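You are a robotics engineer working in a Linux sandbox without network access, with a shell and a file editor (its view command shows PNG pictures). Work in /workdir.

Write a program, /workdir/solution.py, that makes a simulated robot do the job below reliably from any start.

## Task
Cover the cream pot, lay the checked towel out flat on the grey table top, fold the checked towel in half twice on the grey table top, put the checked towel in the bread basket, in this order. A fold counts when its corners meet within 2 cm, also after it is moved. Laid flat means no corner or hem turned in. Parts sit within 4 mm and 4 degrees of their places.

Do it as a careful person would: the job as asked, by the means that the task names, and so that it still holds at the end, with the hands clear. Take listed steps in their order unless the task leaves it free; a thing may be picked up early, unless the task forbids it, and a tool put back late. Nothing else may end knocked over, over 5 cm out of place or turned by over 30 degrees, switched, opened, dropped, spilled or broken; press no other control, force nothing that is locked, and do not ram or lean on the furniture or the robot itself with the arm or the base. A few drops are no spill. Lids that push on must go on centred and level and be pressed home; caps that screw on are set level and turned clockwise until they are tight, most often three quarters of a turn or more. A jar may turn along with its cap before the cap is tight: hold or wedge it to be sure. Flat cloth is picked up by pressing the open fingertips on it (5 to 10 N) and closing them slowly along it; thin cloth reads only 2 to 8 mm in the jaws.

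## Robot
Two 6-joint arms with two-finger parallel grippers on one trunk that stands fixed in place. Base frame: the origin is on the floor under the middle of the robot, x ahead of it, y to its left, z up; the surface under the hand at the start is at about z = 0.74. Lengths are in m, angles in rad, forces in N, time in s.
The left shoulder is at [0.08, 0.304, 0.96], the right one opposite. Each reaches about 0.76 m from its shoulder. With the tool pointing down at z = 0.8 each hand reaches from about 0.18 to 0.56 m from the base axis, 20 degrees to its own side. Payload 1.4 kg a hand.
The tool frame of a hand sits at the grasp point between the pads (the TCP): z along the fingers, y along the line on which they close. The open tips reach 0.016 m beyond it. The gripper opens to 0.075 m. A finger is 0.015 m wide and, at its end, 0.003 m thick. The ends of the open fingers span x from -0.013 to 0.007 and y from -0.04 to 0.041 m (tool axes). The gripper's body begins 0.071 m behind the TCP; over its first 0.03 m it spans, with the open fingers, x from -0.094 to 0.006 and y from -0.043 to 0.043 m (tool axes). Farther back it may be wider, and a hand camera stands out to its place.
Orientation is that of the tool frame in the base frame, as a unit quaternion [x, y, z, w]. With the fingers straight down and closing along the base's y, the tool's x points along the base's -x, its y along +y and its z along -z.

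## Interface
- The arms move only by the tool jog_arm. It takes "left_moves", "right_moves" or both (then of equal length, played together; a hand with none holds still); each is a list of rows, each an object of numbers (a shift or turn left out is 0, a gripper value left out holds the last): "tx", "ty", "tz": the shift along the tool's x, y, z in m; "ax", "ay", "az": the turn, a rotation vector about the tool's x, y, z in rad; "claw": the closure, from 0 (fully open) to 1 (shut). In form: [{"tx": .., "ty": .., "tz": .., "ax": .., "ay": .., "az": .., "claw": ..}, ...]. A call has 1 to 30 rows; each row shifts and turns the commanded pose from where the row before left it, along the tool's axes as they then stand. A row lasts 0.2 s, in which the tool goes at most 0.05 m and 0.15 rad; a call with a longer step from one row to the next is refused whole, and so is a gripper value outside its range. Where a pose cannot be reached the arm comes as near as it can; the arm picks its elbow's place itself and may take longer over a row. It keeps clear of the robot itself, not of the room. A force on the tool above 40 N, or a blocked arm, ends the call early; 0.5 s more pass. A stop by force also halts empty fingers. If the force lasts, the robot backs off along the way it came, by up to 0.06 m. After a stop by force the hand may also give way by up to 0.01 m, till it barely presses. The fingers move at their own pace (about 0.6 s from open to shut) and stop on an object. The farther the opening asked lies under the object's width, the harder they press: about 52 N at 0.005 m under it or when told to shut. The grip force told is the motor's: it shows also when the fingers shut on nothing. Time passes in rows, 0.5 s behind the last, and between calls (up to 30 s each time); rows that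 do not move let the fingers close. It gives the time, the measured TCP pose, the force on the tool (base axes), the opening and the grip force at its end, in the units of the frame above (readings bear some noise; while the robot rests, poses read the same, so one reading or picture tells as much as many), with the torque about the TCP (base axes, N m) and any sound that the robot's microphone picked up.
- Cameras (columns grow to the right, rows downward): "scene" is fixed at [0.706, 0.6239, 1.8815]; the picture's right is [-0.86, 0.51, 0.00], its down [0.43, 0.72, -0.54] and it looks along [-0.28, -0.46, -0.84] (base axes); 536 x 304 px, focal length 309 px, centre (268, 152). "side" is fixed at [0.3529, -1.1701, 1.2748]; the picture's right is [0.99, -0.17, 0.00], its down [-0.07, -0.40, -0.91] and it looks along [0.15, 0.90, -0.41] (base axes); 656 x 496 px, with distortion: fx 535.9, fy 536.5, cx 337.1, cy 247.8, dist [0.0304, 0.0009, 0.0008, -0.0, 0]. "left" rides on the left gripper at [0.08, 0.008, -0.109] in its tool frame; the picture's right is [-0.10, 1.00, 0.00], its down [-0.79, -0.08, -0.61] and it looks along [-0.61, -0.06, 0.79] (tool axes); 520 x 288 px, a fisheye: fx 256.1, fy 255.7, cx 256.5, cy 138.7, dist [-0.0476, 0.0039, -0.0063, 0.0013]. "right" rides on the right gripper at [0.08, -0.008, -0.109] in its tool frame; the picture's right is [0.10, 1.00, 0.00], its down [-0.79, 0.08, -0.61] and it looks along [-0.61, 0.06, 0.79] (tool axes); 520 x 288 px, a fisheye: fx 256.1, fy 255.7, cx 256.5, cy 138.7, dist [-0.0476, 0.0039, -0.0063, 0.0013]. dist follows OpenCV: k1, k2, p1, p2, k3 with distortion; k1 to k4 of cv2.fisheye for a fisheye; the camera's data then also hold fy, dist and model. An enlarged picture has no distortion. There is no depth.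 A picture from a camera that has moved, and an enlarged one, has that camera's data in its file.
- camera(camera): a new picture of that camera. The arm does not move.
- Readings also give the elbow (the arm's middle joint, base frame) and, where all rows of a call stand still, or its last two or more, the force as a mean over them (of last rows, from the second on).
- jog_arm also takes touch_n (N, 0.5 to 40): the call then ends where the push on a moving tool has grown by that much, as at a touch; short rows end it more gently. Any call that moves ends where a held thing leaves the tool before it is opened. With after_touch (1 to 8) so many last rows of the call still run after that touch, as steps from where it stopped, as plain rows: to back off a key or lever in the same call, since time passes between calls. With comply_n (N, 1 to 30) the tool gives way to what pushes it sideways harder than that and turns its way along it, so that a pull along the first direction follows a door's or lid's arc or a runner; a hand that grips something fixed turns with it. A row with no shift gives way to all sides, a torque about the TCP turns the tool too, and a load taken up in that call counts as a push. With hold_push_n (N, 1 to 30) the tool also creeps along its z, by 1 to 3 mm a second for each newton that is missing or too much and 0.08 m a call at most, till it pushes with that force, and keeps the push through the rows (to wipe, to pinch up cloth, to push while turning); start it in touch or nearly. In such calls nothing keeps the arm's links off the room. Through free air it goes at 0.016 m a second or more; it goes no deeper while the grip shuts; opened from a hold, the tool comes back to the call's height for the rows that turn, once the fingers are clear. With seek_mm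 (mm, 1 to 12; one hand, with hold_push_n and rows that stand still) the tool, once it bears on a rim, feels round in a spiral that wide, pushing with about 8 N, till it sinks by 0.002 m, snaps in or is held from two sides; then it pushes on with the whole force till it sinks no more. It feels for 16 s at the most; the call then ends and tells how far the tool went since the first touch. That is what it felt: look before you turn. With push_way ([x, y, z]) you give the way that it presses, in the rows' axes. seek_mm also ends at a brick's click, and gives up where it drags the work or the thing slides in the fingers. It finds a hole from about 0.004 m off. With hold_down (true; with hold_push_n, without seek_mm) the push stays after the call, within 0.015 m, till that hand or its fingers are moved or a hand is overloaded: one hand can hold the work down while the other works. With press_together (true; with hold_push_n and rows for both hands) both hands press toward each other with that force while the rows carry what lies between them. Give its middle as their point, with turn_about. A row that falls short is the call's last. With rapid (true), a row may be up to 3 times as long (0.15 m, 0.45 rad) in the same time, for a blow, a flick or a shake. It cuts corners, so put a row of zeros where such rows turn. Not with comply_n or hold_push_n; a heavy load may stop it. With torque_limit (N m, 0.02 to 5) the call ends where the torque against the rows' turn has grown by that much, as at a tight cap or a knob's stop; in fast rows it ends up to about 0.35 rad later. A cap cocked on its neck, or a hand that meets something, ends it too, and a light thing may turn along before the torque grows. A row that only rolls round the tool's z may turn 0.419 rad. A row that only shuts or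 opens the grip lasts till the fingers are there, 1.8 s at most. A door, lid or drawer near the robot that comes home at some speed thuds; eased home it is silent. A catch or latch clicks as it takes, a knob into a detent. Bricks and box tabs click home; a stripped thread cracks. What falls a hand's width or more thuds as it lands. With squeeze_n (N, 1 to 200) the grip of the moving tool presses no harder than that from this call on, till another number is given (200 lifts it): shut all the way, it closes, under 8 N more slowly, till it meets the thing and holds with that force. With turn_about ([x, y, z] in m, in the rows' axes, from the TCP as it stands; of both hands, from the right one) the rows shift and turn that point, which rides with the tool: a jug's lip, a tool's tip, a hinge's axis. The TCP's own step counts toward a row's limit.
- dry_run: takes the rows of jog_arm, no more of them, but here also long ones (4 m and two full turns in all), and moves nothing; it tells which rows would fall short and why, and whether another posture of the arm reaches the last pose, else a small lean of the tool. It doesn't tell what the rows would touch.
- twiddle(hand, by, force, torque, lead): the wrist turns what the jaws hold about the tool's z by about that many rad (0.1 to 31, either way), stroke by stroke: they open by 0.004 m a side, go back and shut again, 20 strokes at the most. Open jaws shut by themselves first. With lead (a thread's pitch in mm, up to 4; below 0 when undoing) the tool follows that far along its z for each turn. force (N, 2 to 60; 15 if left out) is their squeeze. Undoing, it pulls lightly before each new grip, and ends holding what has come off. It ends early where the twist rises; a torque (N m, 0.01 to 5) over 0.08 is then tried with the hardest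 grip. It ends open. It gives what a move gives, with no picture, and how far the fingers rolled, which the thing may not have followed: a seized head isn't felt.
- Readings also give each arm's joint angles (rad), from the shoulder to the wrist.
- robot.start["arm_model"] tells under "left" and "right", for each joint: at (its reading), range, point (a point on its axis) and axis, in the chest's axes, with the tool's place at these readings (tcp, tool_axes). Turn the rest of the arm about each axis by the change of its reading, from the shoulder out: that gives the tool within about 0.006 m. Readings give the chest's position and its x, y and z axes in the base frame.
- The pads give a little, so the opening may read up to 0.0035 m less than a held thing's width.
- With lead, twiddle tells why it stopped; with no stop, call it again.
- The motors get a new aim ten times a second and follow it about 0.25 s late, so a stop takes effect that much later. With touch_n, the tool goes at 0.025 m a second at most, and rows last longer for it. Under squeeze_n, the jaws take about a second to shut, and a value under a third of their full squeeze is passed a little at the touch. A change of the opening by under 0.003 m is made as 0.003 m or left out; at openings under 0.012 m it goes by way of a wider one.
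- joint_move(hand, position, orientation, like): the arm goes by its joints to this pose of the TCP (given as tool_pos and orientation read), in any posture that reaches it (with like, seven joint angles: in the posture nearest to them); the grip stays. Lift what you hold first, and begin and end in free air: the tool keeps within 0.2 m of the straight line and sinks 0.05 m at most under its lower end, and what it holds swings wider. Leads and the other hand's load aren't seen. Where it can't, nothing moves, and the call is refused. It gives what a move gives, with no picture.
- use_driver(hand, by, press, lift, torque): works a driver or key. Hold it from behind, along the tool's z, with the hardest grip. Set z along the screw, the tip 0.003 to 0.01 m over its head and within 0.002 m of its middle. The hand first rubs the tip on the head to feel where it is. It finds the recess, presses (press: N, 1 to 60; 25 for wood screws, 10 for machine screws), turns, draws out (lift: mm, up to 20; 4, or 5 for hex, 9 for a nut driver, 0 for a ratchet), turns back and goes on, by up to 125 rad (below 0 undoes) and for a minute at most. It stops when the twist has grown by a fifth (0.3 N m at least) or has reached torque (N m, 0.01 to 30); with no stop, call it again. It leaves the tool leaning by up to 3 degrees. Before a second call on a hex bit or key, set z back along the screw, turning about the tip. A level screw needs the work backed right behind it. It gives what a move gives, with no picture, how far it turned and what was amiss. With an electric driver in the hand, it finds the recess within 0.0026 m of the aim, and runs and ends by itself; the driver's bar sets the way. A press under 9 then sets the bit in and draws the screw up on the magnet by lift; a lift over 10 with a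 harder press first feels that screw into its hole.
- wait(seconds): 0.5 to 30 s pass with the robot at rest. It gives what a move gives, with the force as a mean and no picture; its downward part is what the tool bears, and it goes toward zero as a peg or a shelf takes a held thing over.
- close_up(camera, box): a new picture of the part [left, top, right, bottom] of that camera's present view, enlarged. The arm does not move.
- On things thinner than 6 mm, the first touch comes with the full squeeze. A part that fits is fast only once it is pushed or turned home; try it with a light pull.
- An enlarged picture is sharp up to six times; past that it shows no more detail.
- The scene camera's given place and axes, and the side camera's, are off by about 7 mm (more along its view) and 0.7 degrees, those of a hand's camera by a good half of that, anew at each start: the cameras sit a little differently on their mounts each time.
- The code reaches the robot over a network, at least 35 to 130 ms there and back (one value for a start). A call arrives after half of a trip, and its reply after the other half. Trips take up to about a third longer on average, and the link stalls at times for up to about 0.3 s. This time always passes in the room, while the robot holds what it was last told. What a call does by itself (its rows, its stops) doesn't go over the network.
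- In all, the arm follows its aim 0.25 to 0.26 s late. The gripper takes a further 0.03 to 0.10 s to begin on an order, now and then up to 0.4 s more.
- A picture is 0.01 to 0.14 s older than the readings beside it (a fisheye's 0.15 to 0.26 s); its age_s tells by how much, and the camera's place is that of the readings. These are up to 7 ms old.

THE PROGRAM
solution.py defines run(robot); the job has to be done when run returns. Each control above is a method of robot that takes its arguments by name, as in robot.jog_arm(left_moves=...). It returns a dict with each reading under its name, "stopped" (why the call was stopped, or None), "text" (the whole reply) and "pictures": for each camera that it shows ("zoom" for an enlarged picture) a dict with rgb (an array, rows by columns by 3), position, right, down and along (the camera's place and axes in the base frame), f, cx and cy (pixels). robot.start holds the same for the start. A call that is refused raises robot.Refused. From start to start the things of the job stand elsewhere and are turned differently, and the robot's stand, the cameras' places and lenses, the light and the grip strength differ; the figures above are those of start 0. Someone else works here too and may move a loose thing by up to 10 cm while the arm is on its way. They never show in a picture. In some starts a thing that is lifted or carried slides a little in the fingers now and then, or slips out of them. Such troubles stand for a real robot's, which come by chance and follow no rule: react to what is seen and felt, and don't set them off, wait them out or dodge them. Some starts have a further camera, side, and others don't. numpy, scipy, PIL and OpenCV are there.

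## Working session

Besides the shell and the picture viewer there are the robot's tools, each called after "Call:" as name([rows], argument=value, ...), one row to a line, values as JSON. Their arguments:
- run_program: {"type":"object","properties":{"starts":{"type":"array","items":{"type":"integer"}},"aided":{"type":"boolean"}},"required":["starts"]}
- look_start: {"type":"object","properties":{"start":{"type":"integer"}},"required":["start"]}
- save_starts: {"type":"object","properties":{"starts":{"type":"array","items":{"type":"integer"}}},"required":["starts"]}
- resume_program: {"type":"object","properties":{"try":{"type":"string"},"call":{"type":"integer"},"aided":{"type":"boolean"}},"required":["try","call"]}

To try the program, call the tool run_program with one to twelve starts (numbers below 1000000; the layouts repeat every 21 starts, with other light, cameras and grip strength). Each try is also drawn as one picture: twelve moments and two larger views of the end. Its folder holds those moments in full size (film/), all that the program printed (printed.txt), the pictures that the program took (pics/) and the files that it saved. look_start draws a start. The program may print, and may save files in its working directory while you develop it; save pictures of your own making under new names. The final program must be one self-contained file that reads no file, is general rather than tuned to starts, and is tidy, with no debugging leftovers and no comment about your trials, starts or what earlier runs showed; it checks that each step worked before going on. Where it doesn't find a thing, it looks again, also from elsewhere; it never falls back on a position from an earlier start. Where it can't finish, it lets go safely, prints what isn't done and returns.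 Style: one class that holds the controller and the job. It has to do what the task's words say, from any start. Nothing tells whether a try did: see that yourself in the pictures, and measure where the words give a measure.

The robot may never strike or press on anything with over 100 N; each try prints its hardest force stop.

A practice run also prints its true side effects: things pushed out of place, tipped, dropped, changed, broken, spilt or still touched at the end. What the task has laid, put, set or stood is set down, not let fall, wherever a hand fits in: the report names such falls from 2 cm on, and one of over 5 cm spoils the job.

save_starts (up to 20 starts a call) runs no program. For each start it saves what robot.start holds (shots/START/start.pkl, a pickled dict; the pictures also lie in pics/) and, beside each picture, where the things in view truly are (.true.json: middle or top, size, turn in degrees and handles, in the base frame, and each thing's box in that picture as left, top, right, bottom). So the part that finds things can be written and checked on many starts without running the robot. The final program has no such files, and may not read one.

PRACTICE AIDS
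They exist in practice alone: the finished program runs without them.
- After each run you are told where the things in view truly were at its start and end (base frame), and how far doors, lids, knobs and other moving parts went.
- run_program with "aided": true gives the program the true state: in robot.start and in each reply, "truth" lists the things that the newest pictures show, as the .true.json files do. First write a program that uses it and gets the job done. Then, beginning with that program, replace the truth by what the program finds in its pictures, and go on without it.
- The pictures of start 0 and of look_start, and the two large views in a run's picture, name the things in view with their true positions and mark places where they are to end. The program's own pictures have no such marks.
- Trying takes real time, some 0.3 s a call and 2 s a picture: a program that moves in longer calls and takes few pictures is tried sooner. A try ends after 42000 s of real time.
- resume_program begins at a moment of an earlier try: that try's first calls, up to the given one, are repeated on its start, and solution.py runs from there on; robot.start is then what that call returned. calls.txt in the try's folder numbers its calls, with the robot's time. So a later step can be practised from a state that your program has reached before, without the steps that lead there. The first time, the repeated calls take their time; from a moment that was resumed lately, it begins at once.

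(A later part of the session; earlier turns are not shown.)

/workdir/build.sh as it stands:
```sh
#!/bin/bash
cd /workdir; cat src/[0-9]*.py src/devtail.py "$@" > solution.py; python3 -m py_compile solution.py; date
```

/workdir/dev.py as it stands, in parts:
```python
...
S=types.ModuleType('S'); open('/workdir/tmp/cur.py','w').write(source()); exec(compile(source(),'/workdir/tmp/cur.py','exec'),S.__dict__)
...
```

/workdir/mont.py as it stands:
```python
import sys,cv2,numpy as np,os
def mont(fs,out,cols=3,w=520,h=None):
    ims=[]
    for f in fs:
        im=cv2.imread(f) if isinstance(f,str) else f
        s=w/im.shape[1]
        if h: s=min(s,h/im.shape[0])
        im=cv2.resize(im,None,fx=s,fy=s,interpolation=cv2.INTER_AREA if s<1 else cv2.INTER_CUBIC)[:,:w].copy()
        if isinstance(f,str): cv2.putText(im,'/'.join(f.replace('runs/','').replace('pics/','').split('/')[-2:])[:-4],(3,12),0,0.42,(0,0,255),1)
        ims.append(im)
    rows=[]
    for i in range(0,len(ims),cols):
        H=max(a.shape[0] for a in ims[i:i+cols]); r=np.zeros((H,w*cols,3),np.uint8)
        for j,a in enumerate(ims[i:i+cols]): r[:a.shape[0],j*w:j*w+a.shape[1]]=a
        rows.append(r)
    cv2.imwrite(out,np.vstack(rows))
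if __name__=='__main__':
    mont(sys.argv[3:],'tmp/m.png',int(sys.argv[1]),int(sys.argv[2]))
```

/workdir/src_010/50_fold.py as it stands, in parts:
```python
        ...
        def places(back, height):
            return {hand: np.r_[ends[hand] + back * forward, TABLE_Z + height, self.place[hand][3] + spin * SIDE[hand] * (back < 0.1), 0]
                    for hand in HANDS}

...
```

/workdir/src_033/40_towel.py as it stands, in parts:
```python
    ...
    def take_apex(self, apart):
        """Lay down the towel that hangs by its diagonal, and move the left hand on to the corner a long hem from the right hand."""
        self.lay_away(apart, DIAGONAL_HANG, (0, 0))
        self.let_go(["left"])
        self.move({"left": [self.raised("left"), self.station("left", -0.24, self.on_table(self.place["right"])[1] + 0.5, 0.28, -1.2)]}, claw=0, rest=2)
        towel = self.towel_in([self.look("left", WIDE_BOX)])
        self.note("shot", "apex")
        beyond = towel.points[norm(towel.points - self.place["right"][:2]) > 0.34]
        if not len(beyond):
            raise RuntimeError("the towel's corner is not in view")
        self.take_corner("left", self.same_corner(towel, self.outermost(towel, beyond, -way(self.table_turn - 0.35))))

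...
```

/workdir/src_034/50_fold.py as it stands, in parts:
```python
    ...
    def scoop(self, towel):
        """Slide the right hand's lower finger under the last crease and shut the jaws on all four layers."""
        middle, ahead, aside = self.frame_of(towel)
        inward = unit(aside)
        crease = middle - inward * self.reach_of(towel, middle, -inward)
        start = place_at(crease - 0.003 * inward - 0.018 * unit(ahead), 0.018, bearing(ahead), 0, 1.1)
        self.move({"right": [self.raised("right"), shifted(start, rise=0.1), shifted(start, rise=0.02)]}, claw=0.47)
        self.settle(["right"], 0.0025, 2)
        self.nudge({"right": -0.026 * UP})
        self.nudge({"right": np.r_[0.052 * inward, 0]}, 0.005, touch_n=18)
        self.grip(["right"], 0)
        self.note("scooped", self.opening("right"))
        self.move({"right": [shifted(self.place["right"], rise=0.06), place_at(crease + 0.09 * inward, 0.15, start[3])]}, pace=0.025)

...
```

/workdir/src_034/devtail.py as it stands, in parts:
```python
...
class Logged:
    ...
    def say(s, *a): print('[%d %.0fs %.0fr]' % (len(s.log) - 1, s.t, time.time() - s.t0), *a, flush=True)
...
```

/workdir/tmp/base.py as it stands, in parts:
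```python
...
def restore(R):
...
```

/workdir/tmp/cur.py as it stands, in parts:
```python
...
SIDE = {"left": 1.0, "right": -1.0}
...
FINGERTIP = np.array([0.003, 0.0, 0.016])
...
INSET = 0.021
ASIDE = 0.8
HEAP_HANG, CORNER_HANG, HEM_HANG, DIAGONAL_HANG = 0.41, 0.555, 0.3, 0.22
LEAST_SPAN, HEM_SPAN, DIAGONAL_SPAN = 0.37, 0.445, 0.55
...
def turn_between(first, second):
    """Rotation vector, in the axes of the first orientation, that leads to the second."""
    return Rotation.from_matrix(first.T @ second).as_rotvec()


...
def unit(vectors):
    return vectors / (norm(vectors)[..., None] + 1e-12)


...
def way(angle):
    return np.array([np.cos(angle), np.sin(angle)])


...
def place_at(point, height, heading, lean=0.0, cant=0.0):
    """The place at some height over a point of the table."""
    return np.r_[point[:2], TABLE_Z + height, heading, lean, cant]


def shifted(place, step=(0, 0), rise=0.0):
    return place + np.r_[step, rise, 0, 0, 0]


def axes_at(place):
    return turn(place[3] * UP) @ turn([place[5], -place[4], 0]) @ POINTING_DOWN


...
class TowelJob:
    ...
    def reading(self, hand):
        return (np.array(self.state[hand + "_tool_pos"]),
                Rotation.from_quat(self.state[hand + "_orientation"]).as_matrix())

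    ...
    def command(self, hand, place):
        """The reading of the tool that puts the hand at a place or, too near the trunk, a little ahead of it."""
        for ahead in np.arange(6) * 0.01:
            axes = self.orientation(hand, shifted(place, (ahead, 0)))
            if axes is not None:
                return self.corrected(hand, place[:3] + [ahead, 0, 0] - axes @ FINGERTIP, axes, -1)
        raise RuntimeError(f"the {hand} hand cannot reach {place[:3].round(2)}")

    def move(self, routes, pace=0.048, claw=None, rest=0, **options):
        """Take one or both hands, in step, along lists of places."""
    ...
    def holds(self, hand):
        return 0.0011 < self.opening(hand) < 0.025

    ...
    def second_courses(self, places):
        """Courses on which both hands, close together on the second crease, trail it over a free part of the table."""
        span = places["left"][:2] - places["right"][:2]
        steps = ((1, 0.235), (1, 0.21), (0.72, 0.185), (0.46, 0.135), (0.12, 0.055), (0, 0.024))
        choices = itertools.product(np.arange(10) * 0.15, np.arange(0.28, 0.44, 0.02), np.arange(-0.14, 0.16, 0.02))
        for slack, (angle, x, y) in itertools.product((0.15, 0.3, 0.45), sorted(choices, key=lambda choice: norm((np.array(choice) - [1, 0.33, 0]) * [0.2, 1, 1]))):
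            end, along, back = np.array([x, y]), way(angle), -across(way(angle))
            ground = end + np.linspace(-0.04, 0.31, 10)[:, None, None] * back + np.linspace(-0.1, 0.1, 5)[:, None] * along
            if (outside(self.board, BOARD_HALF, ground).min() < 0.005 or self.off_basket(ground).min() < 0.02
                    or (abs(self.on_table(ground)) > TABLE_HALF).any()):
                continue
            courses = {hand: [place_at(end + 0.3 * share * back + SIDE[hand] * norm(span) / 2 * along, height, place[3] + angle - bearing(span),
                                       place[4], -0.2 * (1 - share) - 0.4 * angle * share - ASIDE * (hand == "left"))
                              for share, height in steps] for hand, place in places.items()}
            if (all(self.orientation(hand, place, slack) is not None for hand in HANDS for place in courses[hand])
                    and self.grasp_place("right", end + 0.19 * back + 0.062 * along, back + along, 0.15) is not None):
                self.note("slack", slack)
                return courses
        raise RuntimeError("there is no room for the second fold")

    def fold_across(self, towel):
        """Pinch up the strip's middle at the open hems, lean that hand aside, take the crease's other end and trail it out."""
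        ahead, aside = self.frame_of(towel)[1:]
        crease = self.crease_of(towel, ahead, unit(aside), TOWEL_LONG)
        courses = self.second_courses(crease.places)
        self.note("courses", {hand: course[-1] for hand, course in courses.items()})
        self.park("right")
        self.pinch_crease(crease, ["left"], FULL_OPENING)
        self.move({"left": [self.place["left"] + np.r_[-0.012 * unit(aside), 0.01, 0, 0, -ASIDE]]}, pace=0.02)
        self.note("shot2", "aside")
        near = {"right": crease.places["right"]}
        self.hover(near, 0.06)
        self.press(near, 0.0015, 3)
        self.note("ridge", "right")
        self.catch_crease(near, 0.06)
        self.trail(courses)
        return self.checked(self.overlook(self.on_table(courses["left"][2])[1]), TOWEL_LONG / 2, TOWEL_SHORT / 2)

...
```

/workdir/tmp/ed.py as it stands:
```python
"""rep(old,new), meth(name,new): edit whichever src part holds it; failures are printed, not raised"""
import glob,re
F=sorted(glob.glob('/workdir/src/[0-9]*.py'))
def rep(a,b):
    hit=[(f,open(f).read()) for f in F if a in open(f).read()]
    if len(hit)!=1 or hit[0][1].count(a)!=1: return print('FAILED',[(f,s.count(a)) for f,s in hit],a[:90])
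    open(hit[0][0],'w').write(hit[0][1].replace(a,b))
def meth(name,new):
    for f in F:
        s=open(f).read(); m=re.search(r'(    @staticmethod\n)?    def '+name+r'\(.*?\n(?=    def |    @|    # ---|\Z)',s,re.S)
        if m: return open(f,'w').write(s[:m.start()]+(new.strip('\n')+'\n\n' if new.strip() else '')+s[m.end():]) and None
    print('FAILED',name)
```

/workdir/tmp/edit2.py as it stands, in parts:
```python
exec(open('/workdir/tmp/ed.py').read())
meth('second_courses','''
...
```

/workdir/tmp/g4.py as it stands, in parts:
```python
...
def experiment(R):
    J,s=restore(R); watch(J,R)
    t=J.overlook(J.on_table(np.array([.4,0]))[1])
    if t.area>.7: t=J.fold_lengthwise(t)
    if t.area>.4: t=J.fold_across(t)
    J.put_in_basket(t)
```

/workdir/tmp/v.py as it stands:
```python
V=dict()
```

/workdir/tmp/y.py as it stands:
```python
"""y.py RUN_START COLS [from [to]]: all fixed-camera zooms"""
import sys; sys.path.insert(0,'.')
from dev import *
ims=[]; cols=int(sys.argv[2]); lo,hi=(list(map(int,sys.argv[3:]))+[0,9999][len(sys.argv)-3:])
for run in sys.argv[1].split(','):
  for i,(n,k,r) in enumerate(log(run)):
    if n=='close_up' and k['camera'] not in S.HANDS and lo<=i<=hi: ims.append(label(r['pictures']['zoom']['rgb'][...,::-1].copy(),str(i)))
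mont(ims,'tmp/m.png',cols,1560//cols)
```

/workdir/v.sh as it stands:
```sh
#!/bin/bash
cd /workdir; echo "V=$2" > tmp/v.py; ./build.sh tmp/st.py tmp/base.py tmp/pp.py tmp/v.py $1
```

```bash
cd /workdir && cat tmp/k7.py; cat src/30_sight.py
```

```text
import sys,traceback,time; sys.path.insert(0,'.'); sys.path.insert(0,'tmp')
from k4 import *
from scipy.spatial.distance import cdist
g=lambda *a:np.array(np.meshgrid(*a)).reshape(3,-1).T
body=np.vstack([g(np.linspace(-.094,.006,8),np.linspace(-.043,.043,7),[-.071,-.101]),g([-.044-.035,-.044,-.044+.035],[-.035,0,.035],np.linspace(-.11,-.26,6)),g([.065,.095],[-.02,.02],[-.095,-.125]),np.linspace([.08,0,-.12],[0,0,-.2],6),g([-.013,.007],[-.005,.005],[.016,-.02]),g([-.05,.0],[-.03,.03],[-.05])])
for s in map(int,sys.argv[1:]) if sys.argv[1:] else [k for k in range(21) if k!=3]:
    J=fake(s); bad=[]; info=[]
    def rect(m,u,a,b):
        d=S.GRID-m; k=(abs(d@u)<a)&(abs(d@S.across(u))<b); return N(seen=k|True,blue=0,area=1,mask=k,points=S.GRID[k],weave=k*1j,corners=[],colours=np.zeros(3))
    def t(name,seen,f):
        J.towel_in=lambda v:seen; J.place={h:S.place_at([0.3,.3*S.SIDE[h]],.28,0) for h in S.HANDS}; J.aimed={h:J.command(h,J.place[h]) for h in S.HANDS}
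        try: return f()
        except (RuntimeError,ValueError) as e:
            fr=[q.name for q in traceback.extract_tb(e.__traceback__)][2:]; bad.append(f'{name}/{"/".join(q for q in fr if q not in("move","<listcomp>","command"))}: {str(e)}')
    J.same_corner=lambda t,c:c
    J.reach_of=lambda t,p,d:((t.points-p)[abs((t.points-p)@S.across(d))<.02]@d).max(); J.level=lambda h:0; J.phase_of=lambda *a:np.exp(1.33j); J.mapped=lambda *a:(0,True); J.blueness=lambda v:0; J.checked=lambda t,*a:t; J.find_basket=lambda v:True
    J.last=None; J.note=lambda *a:a[0]=="slack" and info.append(a[1]); tr=J.trail; fo=J.follow; J.gap=9
    def follow(paths,claw=None,**k):
        for i in range(len(next(iter(paths.values())))):
            P=[(lambda p:p[0]+body@p[1].T)(paths[h][i] if h in paths else J.aimed[h]) for h in S.HANDS]; J.gap=min(J.gap,cdist(*P).min())
        fo(paths,claw,**k)
    J.follow=follow
    def trail(cs,gap=.035): J.last=cs; J.start={h:J.place[h].copy() for h in cs}; tr(cs,gap)
    J.trail=trail; u=S.way(J.table_turn)
    flat=rect(J.spot(-.173,J.centre),u,.165,.236); t('f1',flat,lambda:J.fold_lengthwise(flat))
    m=(J.last['left'][-1]+J.last['right'][-1])[:2]/2+.06*u; strip=rect(m,u,.085,.237); J.gap=9; t0=time.time(); t('f2',strip,lambda:J.fold_across(strip)); gap=J.gap
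    a,b=(J.last[h][-1] for h in S.HANDS); al=S.unit(a[:2]-b[:2]); pack=rect((a+b)[:2]/2-.09*S.across(al),al,.085,.12)
    info+=['pinch',[J.start[h][[0,1,4]].round(2).tolist() for h in S.HANDS],'end',((a+b)[:2]/2).round(2),round(S.bearing(al),2),'gap',round(gap,3),round(time.time()-t0,1)]
    J.off=J.off_basket; t('basket',pack,lambda:J.put_in_basket(pack)); info+=['corner',J.start['right'].round(2).tolist()[3:5],'tilt',[round(J.tilt_needed('right',p),2) for p in J.last['right'][::5]]]
    print(s,J.table_middle.round(3),*info,*[b for b in bad if 'does not lie in the b' not in b],sorted(set(map(str,J.jumps)))[:3],flush=True)
    # ------------------------------------------------------------------ seeing the towel

    def hidden(self, view, for_cloth=False):
        """The pixels of a hand's view that show its own gripper or, when looking for cloth, the pot."""
        height, width = view["rgb"].shape[:2]
        if view["camera"] not in HANDS:
            return np.zeros((height, width), np.uint8)
        position, axes = view["tool"]
        lines = sight_lines(view, np.stack(np.meshgrid(np.arange(width), np.arange(height)), -1)) @ view["axes"].T @ axes
        lens = (view["position"] - position) @ axes
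        hits = lens + lines * (FINGERTIP[2] - lens[2]) / np.maximum(lines[..., 2:], 0.01)
        back, aside = 0.01 - hits[..., 0], abs(hits[..., 1]) - view["opening"] / 2
        mask = ((back > 0) & (aside > -0.004 - 0.1 * back) & (aside < 0.009 + 1.25 * back) | (back > 0.09)).astype(np.uint8)
        if for_cloth and (self.pot[:3] - view["position"]) @ view["axes"][:, 2] > 0.06:
            mask |= silhouette(view, round_body(((0.046, -0.06), (0.046, 0.01), (0.02, 0.04)), self.pot))
        return mask

    def from_above(self, views):
        """A map of the table's log colours, less those of its bare top, and where they were seen."""
        points = at_height(GRID, TABLE_Z)
        inside = (abs(self.on_table(GRID)) < TABLE_HALF + 0.03).all(-1)
        colours, nearest = np.zeros(points.shape, np.float32), np.full(inside.shape, 0.8)
        for view in views:
            pixels = project(view, points).astype(np.float32)
            logs = np.log(cv2.GaussianBlur(view["rgb"].astype(np.float32), (0, 0), 1.2) + 6)
            logs = cv2.remap(logs, pixels, None, cv2.INTER_LINEAR, borderMode=cv2.BORDER_REPLICATE)
            seen = inside & (cv2.remap(1 - self.hidden(view, True), pixels, None, cv2.INTER_NEAREST) > 0)
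            seen &= logs.max(-1) > np.median(logs[seen]) - 0.9
            blue = logs[..., 2] - logs[..., 0]
            change = cv2.blur(abs(blue - cv2.blur(blue, (15, 15))), (9, 9))
            bare = seen & (change <= np.percentile(change[seen], 15))
            distance = norm(points - view["position"])
            better = seen & (distance < nearest)
            colours[better], nearest[better] = logs[better] - np.median(logs[bare], axis=0), distance[better]
        return colours, nearest < 0.8

    def towel_in(self, views):
        """The towel's outline on the map, with its area, its corners and the lie of its checks."""
        colours, seen = self.from_above(views)
        tint, blue = colours @ [0.75, -2, 1.25], colours @ [-1, 0, 1]
        stripes = cv2.morphologyEx(((tint > 0.05) & (blue > 0.02)).astype(np.uint8), cv2.MORPH_OPEN, disc(0.002))
        white = (blue < -0.04) & (blue > -0.3) & (colours[..., 0] > -0.1) & (cv2.dilate(stripes, disc(0.016)) > 0)
        top = (abs(self.on_table(GRID)) < TABLE_HALF - 0.003).all(-1)
        mask = (cv2.morphologyEx(stripes * top, cv2.MORPH_CLOSE, disc(0.014)) | white) * top
        mask = cv2.morphologyEx(cv2.morphologyEx(mask, cv2.MORPH_CLOSE, disc(0.004)), cv2.MORPH_OPEN, disc(0.002))
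        labels = ndimage.label(ndimage.binary_fill_holes(mask))[0]
        votes = np.bincount(labels[(blue > 0.3) & (labels > 0)], minlength=1)
        if votes.max() < 40:
            raise RuntimeError("the towel is not in view")
        mask = labels == votes.argmax()
        along, both, aside = (ndimage.gaussian_filter(np.clip(tint, -0.1, 0.3), 2.5, order) for order in ((2, 0), (1, 1), (0, 2)))
        bend = (along - aside + 2j * both) * mask
        weave = ndimage.gaussian_filter(bend**2, 6) / (ndimage.gaussian_filter(abs(bend)**2, 6) + 1e-7)
        towel = SimpleNamespace(mask=mask, seen=seen, colours=colours, blue=blue, weave=weave, points=GRID[mask],
                                area=mask.sum() * CELL**2 / (TOWEL_LONG * TOWEL_SHORT))
        towel.corners = self.corners_of(towel)
        return towel

    def corners_of(self, towel):
        """The points of an outline, each with its tip, the way into the cloth and how like a hemmed corner it is."""
        window = disc(0.03).astype(np.float32)
        share = cv2.filter2D((towel.mask | ~towel.seen).astype(np.float32), -1, window / window.sum())
        share = np.where(towel.mask & ~ndimage.binary_erosion(towel.mask), share, 1)
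        corners = []
        for index in np.argwhere((share < 0.39) & (share == ndimage.minimum_filter(share, 21))):
            tip = GRID[tuple(index)]
            inward = unit(towel.points[norm(towel.points - tip) < 0.04].mean(0) - tip)
            weave = on_map(towel.weave, tip + np.outer([0.025, 0.04, 0.055], inward)).mean()
            likeness = -(weave * np.exp(-4j * bearing(inward))).real - 10 * max(abs(share[tuple(index)] - 0.26) - 0.02, 0)
            free = self.off_basket(tip) > 0.025 and (abs(self.on_table(tip + 0.02 * inward)) < TABLE_HALF).all()
            if free and all(norm(corner.tip - tip) > 0.02 for corner in corners):
                corners.append(SimpleNamespace(tip=tip, inward=inward, likeness=likeness))
        return corners

    def overlook(self, aside=None):
        """Look across the working part of the table, each hand from its own side."""
        aside, views = self.centre if aside is None else aside, []
        limits = self.on_table(np.array([[0.4, -0.46], [0.4, 0.48]]))[:, 1]
        for lean in (-0.05, 0.33):
            self.move({hand: [self.raised(hand), self.station(hand, -0.19, np.clip(aside + 0.22 * SIDE[hand], *limits), 0.3, -1.4 * SIDE[hand], lean)]
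                       for hand in HANDS}, claw=0, rest=2)
            views += [self.look(hand, WIDE_BOX) for hand in HANDS]
        return self.towel_in(views)

    def view_down(self, hand, point, distance=0.2):
        """A hand's wide picture of the table round a point."""
        self.regard(hand, at_height(point, TABLE_Z), distance)
        return self.look(hand, WIDE_BOX)

    def find_towel(self):
        """Look for the towel on the working part of the table and, failing that, in the basket and farther out."""
        with contextlib.suppress(RuntimeError):
            return self.overlook()
        views = []
        for hand, point in (("right", self.basket), ("right", self.spot(0, 0)), ("left", self.spot(0.05, 0.35))):
            self.park(OTHER[hand])
            views.append(self.view_down(hand, point, 0.25))
        return self.towel_in(views)

    @staticmethod
    def outermost(towel, points, direction):
        """The one of some points of the towel that lies farthest in a direction, taken as a corner."""
        tip = points[(points @ direction).argmax()]
        return SimpleNamespace(tip=tip, inward=unit(towel.points[norm(towel.points - tip) < 0.04].mean(0) - tip), likeness=0)

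    def same_corner(self, towel, corner):
        """A corner as a new look at the towel shows it."""
        found = [seen for seen in towel.corners if norm(seen.tip - corner.tip) < 0.05]
        if found:
            return min(found, key=lambda seen: norm(seen.tip - corner.tip))
        near = towel.points[norm(towel.points - corner.tip) < 0.08]
        if len(near) < 200:
            raise RuntimeError("the corner is not where it was")
        return self.outermost(towel, near, -corner.inward)

    @staticmethod
    def rectangle_of(towel):
        """The corners of the rectangle round the towel, and how far the cloth stays off each."""
        box = cv2.boxPoints(cv2.minAreaRect(towel.points.astype(np.float32))).astype(float)
        return box, np.array([norm(towel.points - corner).min() for corner in box])
```

```bash
cd /workdir && cat > tmp/g5.py <<'E'
def dry(J,R,paths,claws):
    rows={}
    for h,path in paths.items():
        p,A=J.reading(h); rows[h+'_moves']=[]
        for pl,c in zip(path,claws[h]):
            B=axes_at(pl); q=pl[:3]-B@FINGERTIP
            rows[h+'_moves'].append({**dict(zip(("tx","ty","tz","ax","ay","az"),np.r_[(q-p)@A,turn_between(A,B)].round(5).tolist())),'claw':c}); p,A=q,B
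    try: return R._r.dry_run(**rows)['text'].replace('\n',' | ')
    except R.Refused as e: return 'REFUSED '+str(e)
def experiment(R):
    J,s=restore(R)
    def test(tag,mid,ang,L,Rr,h=0.,ds=(.34,.26,.22,.2,.18,.16,.14,.12,.1)):
        u=way(ang); P={}
        for hand,(hd,le,ca) in (('left',L),('right',Rr)):
            P[hand]=[place_at(np.array(mid)+SIDE[hand]*d/2*u,h+.05*(i==0),hd,le,ca) for i,d in enumerate(ds)]
        t=dry(J,R,P,{'left':[1.]*len(ds),'right':[.2]*len(ds)})
        R.say(tag,mid,ang,L,Rr,h,'::',t[:900])
    q=np.pi/2
    for ca in (-.8,-1.1):
        for le in (0,.3): test('A',(.42,0),0,(0,.15,ca),(0,le,0))
    for le in (0,.3): test('A2',(.42,0),0,(0,.15,-.8),(0,le,.6))
    for le in (0,.3): test('D',(.42,0),0,(0,.15,0),(0,le,0))
    for le in (0,.2,.4,.6,.75): test('B',(.38,0),q,(-q,le,0),(q,le,0))
    for le in (0,-.3,-.6,-.9): test('C',(.3,0),q,(1.2,le,0),(-1.2,le,0))
    for le in (.3,.6): test('E',(.36,.15),q,(q,-le,0),(q,le,0))
    for ca in (0,.3,.6): test('F',(.38,0),q,(0,0,-ca),(0,0,ca))
    for le in (.3,.6): test('G',(.4,0),2.2,(2.2-np.pi,le,0),(2.2,le,0))
E
./v.sh tmp/g5.py "dict()"
```

```text
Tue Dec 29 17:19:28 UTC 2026
```

Call:
resume_program(try="034_start106", call=223, aided=true)

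```text
start 106: the program ran to its end; ended at 336 s after 26 calls; force stops 0; side effects: none; picture: runs/036_start106/film.png
truly, at the start (base frame, m): sour cream lid middle [0.595, 0.196, 0.767], turned -108.0 degrees; checked towel middle [0.429, 0.197, 0.764], its own corners [[0.343, 0.136, 0.75], [0.361, 0.273, 0.742], [0.41, 0.223, 0.783], [0.452, 0.095, 0.771]], 20% lying open; grey table top top [0.585, -0.225, 0.74], turned -90.0 degrees; basket top [0.451, -0.518, 0.745], turned -104.0 degrees; sour cream pot middle [0.634, 0.08, 0.775], turned -90.0 degrees; serving board middle [0.635, 0.13, 0.744], turned -90.0 degrees
truly, at the end (base frame, m): sour cream lid middle [0.634, 0.078, 0.814], turned -118.0 degrees; checked towel middle [0.394, 0.003, 0.742], its own corners [[0.466, -0.236, 0.741], [0.467, 0.24, 0.741], [0.47, 0.244, 0.746], [0.468, -0.232, 0.742]], 50% lying open; grey table top top [0.585, -0.225, 0.74], turned -90.0 degrees; basket top [0.451, -0.518, 0.745], turned -104.0 degrees; sour cream pot middle [0.635, 0.08, 0.775], turned -90.0 degrees; bread basket middle [0.451, -0.518, 0.762], turned -104.0 degrees; serving board middle [0.635, 0.13, 0.744], turned -90.0 degrees
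```

```bash
cd /workdir; cat runs/036_start106/out.txt | sed 's/right hand/R/g; s/left hand/L/g; s/the arm would meet the other arm/MEET/g' | cut -c1-700
```

```text
[2 335s 4r] restored 034_start106
[2 335s 4r] A (0.42, 0) 0 (0, 0.15, -0.8) (0, 0, 0) 0.0 :: L would fall short: row 1 (row 1: the arm is stretched; short by 0.017 m and 0.035 rad; another posture of the arm reaches the last pose)
[2 335s 5r] A (0.42, 0) 0 (0, 0.15, -0.8) (0, 0.3, 0) 0.0 :: L would fall short: row 1 (row 1: the arm is stretched; short by 0.017 m and 0.035 rad; another posture of the arm reaches the last pose) | R would fall short: row 2, 3, 4, 5, 6, 7, 8, 9 (row 2: the arm would meet the robot's body; short by 0.04 m and 0.0 rad; another posture of the arm reaches the last pose)
[2 335s 5r] A (0.42, 0) 0 (0, 0.15, -1.1) (0, 0, 0) 0.0 :: every row is in reach
[2 335s 6r] A (0.42, 0) 0 (0, 0.15, -1.1) (0, 0.3, 0) 0.0 :: R would fall short: row 2, 3, 4, 5, 6, 7, 8, 9 (row 2: the arm would meet the robot's body; short by 0.04 m and 0.0 rad; another posture of the arm reaches the last pose)
[2 335s 6r] A2 (0.42, 0) 0 (0, 0.15, -0.8) (0, 0, 0.6) 0.0 :: L would fall short: row 1 (row 1: the arm is stretched; short by 0.017 m and 0.035 rad; another posture of the arm reaches the last pose)
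[2 335s 7r] A2 (0.42, 0) 0 (0, 0.15, -0.8) (0, 0.3, 0.6) 0.0 :: L would fall short: row 1 (row 1: the arm is stretched; short by 0.017 m and 0.035 rad; another posture of the arm reaches the last pose) | R would fall short: row 1, 2, 3, 4, 5, 6, 7, 8, 9 (row 1: the arm would meet the robot's body; short by 0.016 m and 0.052 rad; another posture of the arm reaches the last pose)
[2 335s 8r] D (0.42, 0) 0 (0, 0.15, 0) (0, 0, 0) 0.0 :: L would fall short: row 1, 2, 3, 4, 5, 6 (row 1: the arm can't take that pose from this posture; short by 0.123 m and 0.052 rad; another posture of the arm reaches the last pose) | R would fall short: row 3, 4 (row 3: MEET; short by 0.019 m and 0.0 rad; another posture of the arm reaches the last pose)
[2 335s 9r] D (0.42, 0) 0 (0, 0.15, 0) (0, 0.3, 0) 0.0 :: L would fall short: row 1, 2, 3, 4, 5, 6 (row 1: the arm can't take that pose from this posture; short by 0.123 m and 0.052 rad; another posture of the arm reaches the last pose) | R would fall short: row 2, 3, 4, 5, 6 (row 2: the arm would meet the robot's body; short by 0.04 m and 0.0 rad; another posture of the arm reaches the last pose)
[2 335s 10r] B (0.38, 0) 1.5707963267948966 (-1.5707963267948966, 0, 0) (1.5707963267948966, 0, 0) 0.0 :: L would fall short: row 3, 4 (row 3: MEET; short by 0.018 m and 0.0 rad; another posture of the arm reaches the last pose) | R would fall short: row 3, 4 (row 3: MEET; short by 0.01 m and 0.0 rad; another posture of the arm reaches the last pose)
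[2 335s 10r] B (0.38, 0) 1.5707963267948966 (-1.5707963267948966, 0.2, 0) (1.5707963267948966, 0.2, 0) 0.0 :: every row is in reach
[2 335s 10r] B (0.38, 0) 1.5707963267948966 (-1.5707963267948966, 0.4, 0) (1.5707963267948966, 0.4, 0) 0.0 :: every row is in reach
[2 335s 11r] B (0.38, 0) 1.5707963267948966 (-1.5707963267948966, 0.6, 0) (1.5707963267948966, 0.6, 0) 0.0 :: every row is in reach
[2 335s 11r] B (0.38, 0) 1.5707963267948966 (-1.5707963267948966, 0.75, 0) (1.5707963267948966, 0.75, 0) 0.0 :: every row is in reach
[2 335s 12r] C (0.3, 0) 1.5707963267948966 (1.2, 0, 0) (-1.2, 0, 0) 0.0 :: every row is in reach
[2 335s 12r] C (0.3, 0) 1.5707963267948966 (1.2, -0.3, 0) (-1.2, -0.3, 0) 0.0 :: every row is in reach
[2 335s 12r] C (0.3, 0) 1.5707963267948966 (1.2, -0.6, 0) (-1.2, -0.6, 0) 0.0 :: every row is in reach
[2 335s 13r] C (0.3, 0) 1.5707963267948966 (1.2, -0.9, 0) (-1.2, -0.9, 0) 0.0 :: every row is in reach
[2 335s 13r] E (0.36, 0.15) 1.5707963267948966 (1.5707963267948966, -0.3, 0) (1.5707963267948966, 0.3, 0) 0.0 :: every row is in reach
[2 335s 13r] E (0.36, 0.15) 1.5707963267948966 (1.5707963267948966, -0.6, 0) (1.5707963267948966, 0.6, 0) 0.0 :: every row is in reach
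[2 335s 14r] F (0.38, 0) 1.5707963267948966 (0, 0, 0) (0, 0, 0) 0.0 :: L would fall short: row 7, 8, 9 (row 7: MEET; short by 0.008 m and 0.0 rad; another posture of the arm reaches the last pose) | R would fall short: row 8, 9 (row 8: MEET; short by 0.01 m and 0.0 rad; another posture of the arm reaches the last pose)
[2 335s 14r] F (0.38, 0) 1.5707963267948966 (0, 0, -0.3) (0, 0, 0.3) 0.0 :: every row is in reach
[2 335s 15r] F (0.38, 0) 1.5707963267948966 (0, 0, -0.6) (0, 0, 0.6) 0.0 :: every row is in reach
[2 335s 15r] G (0.4, 0) 2.2 (-0.9415926535897929, 0.3, 0) (2.2, 0.3, 0) 0.0 :: every row is in reach
[2 335s 16r] G (0.4, 0) 2.2 (-0.9415926535897929, 0.6, 0) (2.2, 0.6, 0) 0.0 :: every row is in reach
[2 335s 16r] end
```

```bash
cd /workdir
cat > tmp/k9.py <<'E'
import sys; sys.path.insert(0,'.'); sys.path.insert(0,'tmp')
from dev import *
from scipy.spatial.distance import cdist
g=lambda *a:np.array(np.meshgrid(*a)).reshape(3,-1).T
def parts(w):
    ring=np.array([[np.cos(a),np.sin(a)] for a in np.linspace(0,6.28,16)])
    return dict(body=g(np.linspace(-.094,.006,11),np.linspace(-.043,.043,9),[-.071,-.086,-.101]),
     motor=np.vstack([np.c_[ring*.036+[-.044,0],np.full(16,z)] for z in np.linspace(-.11,-.28,9)]),
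     cam=g([.065,.08,.095],[-.02,0,.02],[-.095,-.11,-.125]),stalk=np.linspace([.08,0,-.12],[0,0,-.2],8),
     finger=np.vstack([g(np.linspace(-.013-(.016-z)*.75,.007,4),[-w/2-(.016-z)*.2,-w/2,w/2,w/2+(.016-z)*.2],[z]) for z in np.linspace(.016,-.07,6)]))
def cloud(pl,w):
    A=S.axes_at(pl); p=pl[:3]-A@S.FINGERTIP; return {k:p+v@A.T for k,v in parts(w).items()}
def gap(L,Rr,w=.06):
    a,b=cloud(L,.003),cloud(Rr,w); return min((round(cdist(a[i],b[j]).min()*1000),i,j) for i in a for j in b), round((min(v[:,2].min() for k,v in a.items() if k!='finger')-.74)*1000)
if __name__=='__main__':
  L=S.place_at([.464,-.01],.023,0,.15,-.8)
  for h in (.095,.065,0): print('real',h,gap(L,S.place_at([.327,-.006],h,0,0)))
  for ca in (-.8,-1.0,-1.15):
    for yaw in (0,-.4,.4):
      for le in (0,.15):
        for ll in (.15,0):
          L=S.place_at([.464,-.012],.035,yaw,ll,ca)
          print(ca,yaw,'Rlean',le,'Llean',ll,[gap(L,S.place_at([.327,0],h,0,le)) for h in (.08,0)])
E
OMP_NUM_THREADS=1 python3 tmp/k9.py
```

```text
real 0.095 ((25, 'cam', 'finger'), 52)
real 0.065 ((20, 'cam', 'finger'), 52)
real 0 ((14, 'cam', 'body'), 52)
-0.8 0 Rlean 0 Llean 0.15 [((12, 'cam', 'finger'), 64), ((7, 'cam', 'body'), 64)]
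-0.8 0 Rlean 0 Llean 0 [((15, 'cam', 'finger'), 65), ((15, 'cam', 'body'), 65)]
-0.8 0 Rlean 0.15 Llean 0.15 [((15, 'cam', 'finger'), 64), ((7, 'cam', 'body'), 64)]
-0.8 0 Rlean 0.15 Llean 0 [((18, 'cam', 'finger'), 65), ((11, 'cam', 'body'), 65)]
-0.8 -0.4 Rlean 0 Llean 0.15 [((47, 'body', 'body'), 64), ((32, 'cam', 'body'), 64)]
-0.8 -0.4 Rlean 0 Llean 0 [((47, 'cam', 'finger'), 65), ((32, 'cam', 'body'), 65)]
-0.8 -0.4 Rlean 0.15 Llean 0.15 [((54, 'cam', 'finger'), 64), ((33, 'cam', 'body'), 64)]
-0.8 -0.4 Rlean 0.15 Llean 0 [((56, 'cam', 'finger'), 65), ((38, 'cam', 'body'), 65)]
-0.8 0.4 Rlean 0 Llean 0.15 [((5, 'cam', 'finger'), 64), ((3, 'cam', 'body'), 64)]
-0.8 0.4 Rlean 0 Llean 0 [((3, 'cam', 'finger'), 65), ((5, 'cam', 'body'), 65)]
-0.8 0.4 Rlean 0.15 Llean 0.15 [((4, 'cam', 'finger'), 64), ((2, 'cam', 'body'), 64)]
-0.8 0.4 Rlean 0.15 Llean 0 [((5, 'cam', 'finger'), 65), ((3, 'cam', 'body'), 65)]
-1.0 0 Rlean 0 Llean 0.15 [((31, 'cam', 'finger'), 45), ((21, 'cam', 'body'), 45)]
-1.0 0 Rlean 0 Llean 0 [((34, 'cam', 'finger'), 46), ((28, 'cam', 'body'), 46)]
-1.0 0 Rlean 0.15 Llean 0.15 [((31, 'cam', 'finger'), 45), ((20, 'cam', 'finger'), 45)]
-1.0 0 Rlean 0.15 Llean 0 [((36, 'cam', 'finger'), 46), ((28, 'cam', 'body'), 46)]
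-1.0 -0.4 Rlean 0 Llean 0.15 [((64, 'body', 'body'), 45), ((44, 'body', 'body'), 45)]
-1.0 -0.4 Rlean 0 Llean 0 [((69, 'cam', 'finger'), 46), ((48, 'cam', 'body'), 46)]
-1.0 -0.4 Rlean 0.15 Llean 0.15 [((73, 'cam', 'finger'), 45), ((49, 'cam', 'body'), 45)]
-1.0 -0.4 Rlean 0.15 Llean 0 [((76, 'cam', 'finger'), 46), ((54, 'cam', 'body'), 46)]
-1.0 0.4 Rlean 0 Llean 0.15 [((1, 'cam', 'finger'), 45), ((3, 'body', 'body'), 45)]
-1.0 0.4 Rlean 0 Llean 0 [((6, 'cam', 'finger'), 46), ((4, 'cam', 'body'), 46)]
-1.0 0.4 Rlean 0.15 Llean 0.15 [((4, 'cam', 'finger'), 45), ((3, 'cam', 'body'), 45)]
-1.0 0.4 Rlean 0.15 Llean 0 [((6, 'cam', 'finger'), 46), ((4, 'cam', 'body'), 46)]
-1.15 0 Rlean 0 Llean 0.15 [((42, 'cam', 'finger'), 30), ((25, 'body', 'body'), 30)]
-1.15 0 Rlean 0 Llean 0 [((47, 'cam', 'finger'), 31), ((37, 'cam', 'finger'), 31)]
-1.15 0 Rlean 0.15 Llean 0.15 [((43, 'cam', 'finger'), 30), ((28, 'cam', 'finger'), 30)]
-1.15 0 Rlean 0.15 Llean 0 [((50, 'cam', 'finger'), 31), ((35, 'cam', 'finger'), 31)]
-1.15 -0.4 Rlean 0 Llean 0.15 [((76, 'body', 'body'), 30), ((50, 'body', 'body'), 30)]
-1.15 -0.4 Rlean 0 Llean 0 [((84, 'body', 'body'), 31), ((56, 'finger', 'body'), 31)]
-1.15 -0.4 Rlean 0.15 Llean 0.15 [((87, 'cam', 'finger'), 30), ((59, 'cam', 'body'), 30)]
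-1.15 -0.4 Rlean 0.15 Llean 0 [((91, 'cam', 'finger'), 31), ((64, 'cam', 'body'), 31)]
-1.15 0.4 Rlean 0 Llean 0.15 [((7, 'cam', 'finger'), 30), ((3, 'body', 'body'), 30)]
-1.15 0.4 Rlean 0 Llean 0 [((5, 'cam', 'finger'), 31), ((4, 'cam', 'body'), 31)]
-1.15 0.4 Rlean 0.15 Llean 0.15 [((7, 'cam', 'finger'), 30), ((5, 'cam', 'body'), 30)]
-1.15 0.4 Rlean 0.15 Llean 0 [((5, 'cam', 'finger'), 31), ((7, 'cam', 'body'), 31)]
```

```bash
cd /workdir && cat > /tmp/e.py <<'E'
exec(open('/workdir/tmp/ed.py').read())
rep("ASIDE = 0.8\n","ASIDE = np.array([0.0, 0.0, 0.0, -0.4, 0.0, -0.9])\n")
rep("""                                       place[4], -0.2 * (1 - share) - 0.4 * angle * share - ASIDE * (hand == "left"))
""","""                                       place[4], -0.1 * (1 - share) - 0.3 * angle * share) + ASIDE * (hand == "left")
""")
rep("""[self.place["left"] + np.r_[-0.012 * unit(aside), 0.01, 0, 0, -ASIDE]]""","""[shifted(self.place["left"], -0.012 * unit(aside), 0.01) + ASIDE]""")
E
python3 /tmp/e.py; OMP_NUM_THREADS=1 python3 tmp/k7.py 1 0 4 2 15 6 2>&1 | cut -c1-330
cat > tmp/g6.py <<'E'
def guard(J,R):
    hover=J.hover
    def dry1(place,w):
        p,A=J.reading('right'); rows=[]
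        for pl in (shifted(place,rise=.11),shifted(place,rise=.06),shifted(place,rise=.02),shifted(place,rise=-.015)):
            q,B=J.command('right',pl); rows.append({**dict(zip(("tx","ty","tz","ax","ay","az"),np.r_[(q-p)@A,turn_between(A,B)].round(5).tolist())),'claw':1-w/.075}); p,A=q,B
        return R._r.dry_run(right_moves=rows)['text']
    def new(places,w):
        if list(places)==['right'] and J.holds('left'):
            for k in range(4):
                t=dry1(places['right'],w); R.say('DRY',J.place['left'],t)
                if 'every row' in t: break
                d=np.array([0,0,0,-.12,0,-.08]); ASIDE[:]+=d; J.move({'left':[J.place['left']+d]})
        hover(places,w)
    J.hover=new
E
sed -i 's/J,s=restore(R); watch(J,R)$/J,s=restore(R); watch(J,R); guard(J,R)/' tmp/g4.py; cat tmp/g6.py >> tmp/g4.py; ./v.sh tmp/g4.py "dict()"
```

```text
1 [ 0.585 -0.225] 0.15 pinch [[0.46, 0.04, 0.05], [0.33, 0.05, 0.0]] end [0.34 0.  ] 0.9 gap 0.04 0.1 corner [0.11, 0.25] tilt [np.float64(0.3), np.float64(0.22)] []
0 [ 0.485 -0.025] 0.15 pinch [[0.42, 0.05, 0.0], [0.28, 0.07, 0.0]] end [0.32 0.  ] 1.05 gap 0.039 0.1 corner [0.26, 0.25] tilt [np.float64(0.38), np.float64(0.0)] []
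4 [ 0.535 -0.375] 0.15 pinch [[0.42, -0.06, 0.15], [0.28, -0.05, 0.0]] end [ 0.32 -0.02] 0.75 gap 0.037 0.1 corner [-0.04, 0.25] tilt [inf, np.float64(0.0)] basket/put_in_basket/trail/trail: the right hand cannot reach [ 0.32 -0.79  1.06] []
2 [ 0.635 -0.175] 0.3 pinch [[0.51, 0.04, 0.25], [0.38, 0.05, 0.0]] end [ 0.38 -0.02] 1.05 gap 0.027 0.5 corner [0.26, 0.4] tilt [np.float64(0.32), np.float64(0.27)] []
15 [ 0.485 -0.125] 0.15 pinch [[0.42, 0.04, 0.0], [0.28, 0.05, 0.0]] end [0.32 0.  ] 1.05 gap 0.039 0.1 corner [0.26, 0.25] tilt [np.float64(0.32), np.float64(0.0)] []
6 [ 0.585 -0.125] 0.3 pinch [[0.46, 0.05, 0.0], [0.33, 0.06, 0.0]] end [0.34 0.02] 1.05 gap 0.04 0.5 corner [0.26, 0.35] tilt [np.float64(0.27), np.float64(0.0)] []
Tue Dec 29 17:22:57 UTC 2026
```

Call:
resume_program(try="034_start106", call=223, aided=true)

```text
start 106: the program ran to its end; ended at 441 s after 85 calls; force stops 0; side effects: none; picture: runs/037_start106/film.png
truly, at the start (base frame, m): sour cream lid middle [0.595, 0.196, 0.767], turned -108.0 degrees; checked towel middle [0.429, 0.197, 0.764], its own corners [[0.343, 0.136, 0.75], [0.361, 0.273, 0.742], [0.41, 0.223, 0.783], [0.452, 0.095, 0.771]], 20% lying open; grey table top top [0.585, -0.225, 0.74], turned -90.0 degrees; basket top [0.451, -0.518, 0.745], turned -104.0 degrees; sour cream pot middle [0.634, 0.08, 0.775], turned -90.0 degrees; serving board middle [0.635, 0.13, 0.744], turned -90.0 degrees
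truly, at the end (base frame, m): sour cream lid middle [0.634, 0.078, 0.814], turned -118.0 degrees; checked towel middle [0.407, -0.467, 0.763], its own corners [[0.601, -0.476, 0.746], [0.421, -0.374, 0.759], [0.407, -0.364, 0.744], [0.599, -0.45, 0.756]], 27% lying open; grey table top top [0.585, -0.225, 0.74], turned -90.0 degrees; basket top [0.451, -0.518, 0.745], turned -104.0 degrees; bread basket middle [0.451, -0.518, 0.762], turned -104.0 degrees; kefir jar lid middle [0.47, -0.882, 0.747], turned 90.0 degrees; bun box leaflet middle [0.864, -0.46, 0.883], turned -90.0 degrees
does not lie in the basket")
RuntimeError: the towel does not lie in the basket
```

```bash
cd /workdir; cat runs/037_start106/out.txt | cut -c1-300; OMP_NUM_THREADS=1 python3 tmp/y.py 037_start106 4
```

```text
[2 335s 3r] restored 034_start106
[8 341s 22r] aim [3, 3, 2, 2, 3, 3, 2]
[8 341s 22r] slack 0.15
[8 341s 22r] courses {'left': array([ 0.384,  0.055,  0.764,  0.502,  0.15 , -1.   ]), 'right': array([ 0.296, -0.055,  0.764,  0.902,  0.   , -0.1  ])}
[15 352s 57r] misses {'left': np.float64(-2.6)}
[18 357s 116r] pinched {'left': 0.0039}
[19 357s 118r] RIDGE [0.0039] [array([ 0.467, -0.001,  0.758])]
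[19 357s 118r]  towel [[0.524, -0.19, 0.741], [0.501, 0.203, 0.741], [0.505, 0.204, 0.744], [0.523, -0.191, 0.743]] 0.46 0.792
[20 360s 145r] shot2 aside
[22 360s 148r]   gaps [[1, 1, -2], [-5, -1, -3], [4, -363, 0], [2, 365, 1]] [array([ 0.466, -0.012,  0.77 ])]
[22 360s 149r] DRY [ 0.465 -0.011  0.78  -0.405  0.15  -0.9  ] every row is in reach
[28 367s 226r] RIDGE [0.0597] [array([0.322, 0.001, 0.742])]
[28 367s 226r]  towel [[0.524, -0.19, 0.741], [0.52, 0.175, 0.741], [0.525, 0.176, 0.744], [0.523, -0.19, 0.743]] 0.44 0.794
[32 372s 294r] pinched {'right': 0.0084}
[33 372s 296r] RIDGE [0.0084] [array([ 0.319, -0.002,  0.75 ])]
[33 372s 296r]  towel [[0.497, -0.192, 0.741], [0.499, 0.172, 0.741], [0.502, 0.174, 0.745], [0.496, -0.193, 0.743]] 0.4 0.794
[34 374s 324r] shot2 lifted
[36 374s 327r]   gaps [[-4, 29, -16], [-7, -16, -1], [41, 4, 0], [-38, 41, -15]] [array([ 0.465, -0.012,  0.964]), array([0.326, 0.   , 0.971])]
[37 378s 367r] shot2 hangs
[39 378s 370r]   gaps [[-36, 15, -21], [3, -11, 0], [12, 35, 0], [-51, -9, -21]] [array([ 0.615, -0.13 ,  0.976]), array([ 0.528, -0.238,  0.981])]
[40 383s 432r] shot2 down
[42 383s 435r]   gaps [[1, -8, 0], [2, -10, 0], [33, 34, 0], [-34, -32, 0]] [array([0.388, 0.05 , 0.766]), array([ 0.299, -0.056,  0.772])]
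[43 384s 445r] setting left right
[43 384s 445r] left [0.384 0.055 0.764]
[43 384s 445r] right [ 0.296 -0.056  0.764]
[51 393s 489r] FOLDED 0.298 [48.3 20.5] GAP [[1, -7, 0], [3, -10, 0], [32, 34, 0], [-34, -31, 0]] OUT [[260, -31, 755], [464, -179, 753], [558, -49, 741], [370, 92, 757]]
[60 407s 527r] basket [ 0.444 -0.526 -0.261] True
[60 407s 527r]   ERR [-6.997 -8.412 -0.951]
[62 411s 537r] corner right [ 0.554 -0.044] 0.08
[68 420s 604r] pinched {'right': 0.0039}
[69 420s 606r] RIDGE [0.0039] [array([ 0.518, -0.054,  0.753])]
[69 420s 606r]  towel [[0.541, -0.056, 0.748], [0.523, -0.089, 0.742], [0.522, -0.079, 0.741], [0.528, -0.047, 0.773]] 0.27 0.78
[70 423s 637r] shot2 lifted
[72 423s 640r]   gaps [[22, -4, -20], [-3, -10, 3], [6, 68, 316], [19, -62, -339]] [array([ 0.528, -0.052,  1.059])]
[73 428s 698r] shot2 hangs
[75 428s 701r]   gaps [[15, -14, -21], [13, -11, 14], [-79, -191, 300], [81, 188, -335]] [array([ 0.322, -0.571,  1.067])]
[76 434s 767r] shot2 down
[78 434s 770r]   gaps [[15, -11, -23], [14, -10, 16], [159, -111, 23], [-158, 110, -62]] [array([ 0.554, -0.49 ,  0.787])]
[79 435s 780r] setting right
[79 435s 780r] right [ 0.562 -0.491  0.779]
[83 441s 811r] FOLDED 0.208 [27.3 28.1] GAP [[2, -26, -10], [14, -10, 15], [180, -102, -13], [-192, 86, -12]] OUT [[288, -499, 776], [555, -560, 748], [599, -450, 756], [301, -328, 746]]
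[84 441s 812r] in basket 0.024965046511406908
Traceback (most recent call last):
  File "solution.py", line 1571, in run
    try: experiment(R)
         ~~~~~~~~~~^^^
  File "solution.py", line 1665, in experiment
    J.put_in_basket(t)
    ~~~~~~~~~~~~~~~^^^
  File "solution.py", line 1472, in put_in_basket
    raise RuntimeError("the towel does not lie in the basket")
RuntimeError: the towel does not lie in the basket
[84 441s 812r] end
```

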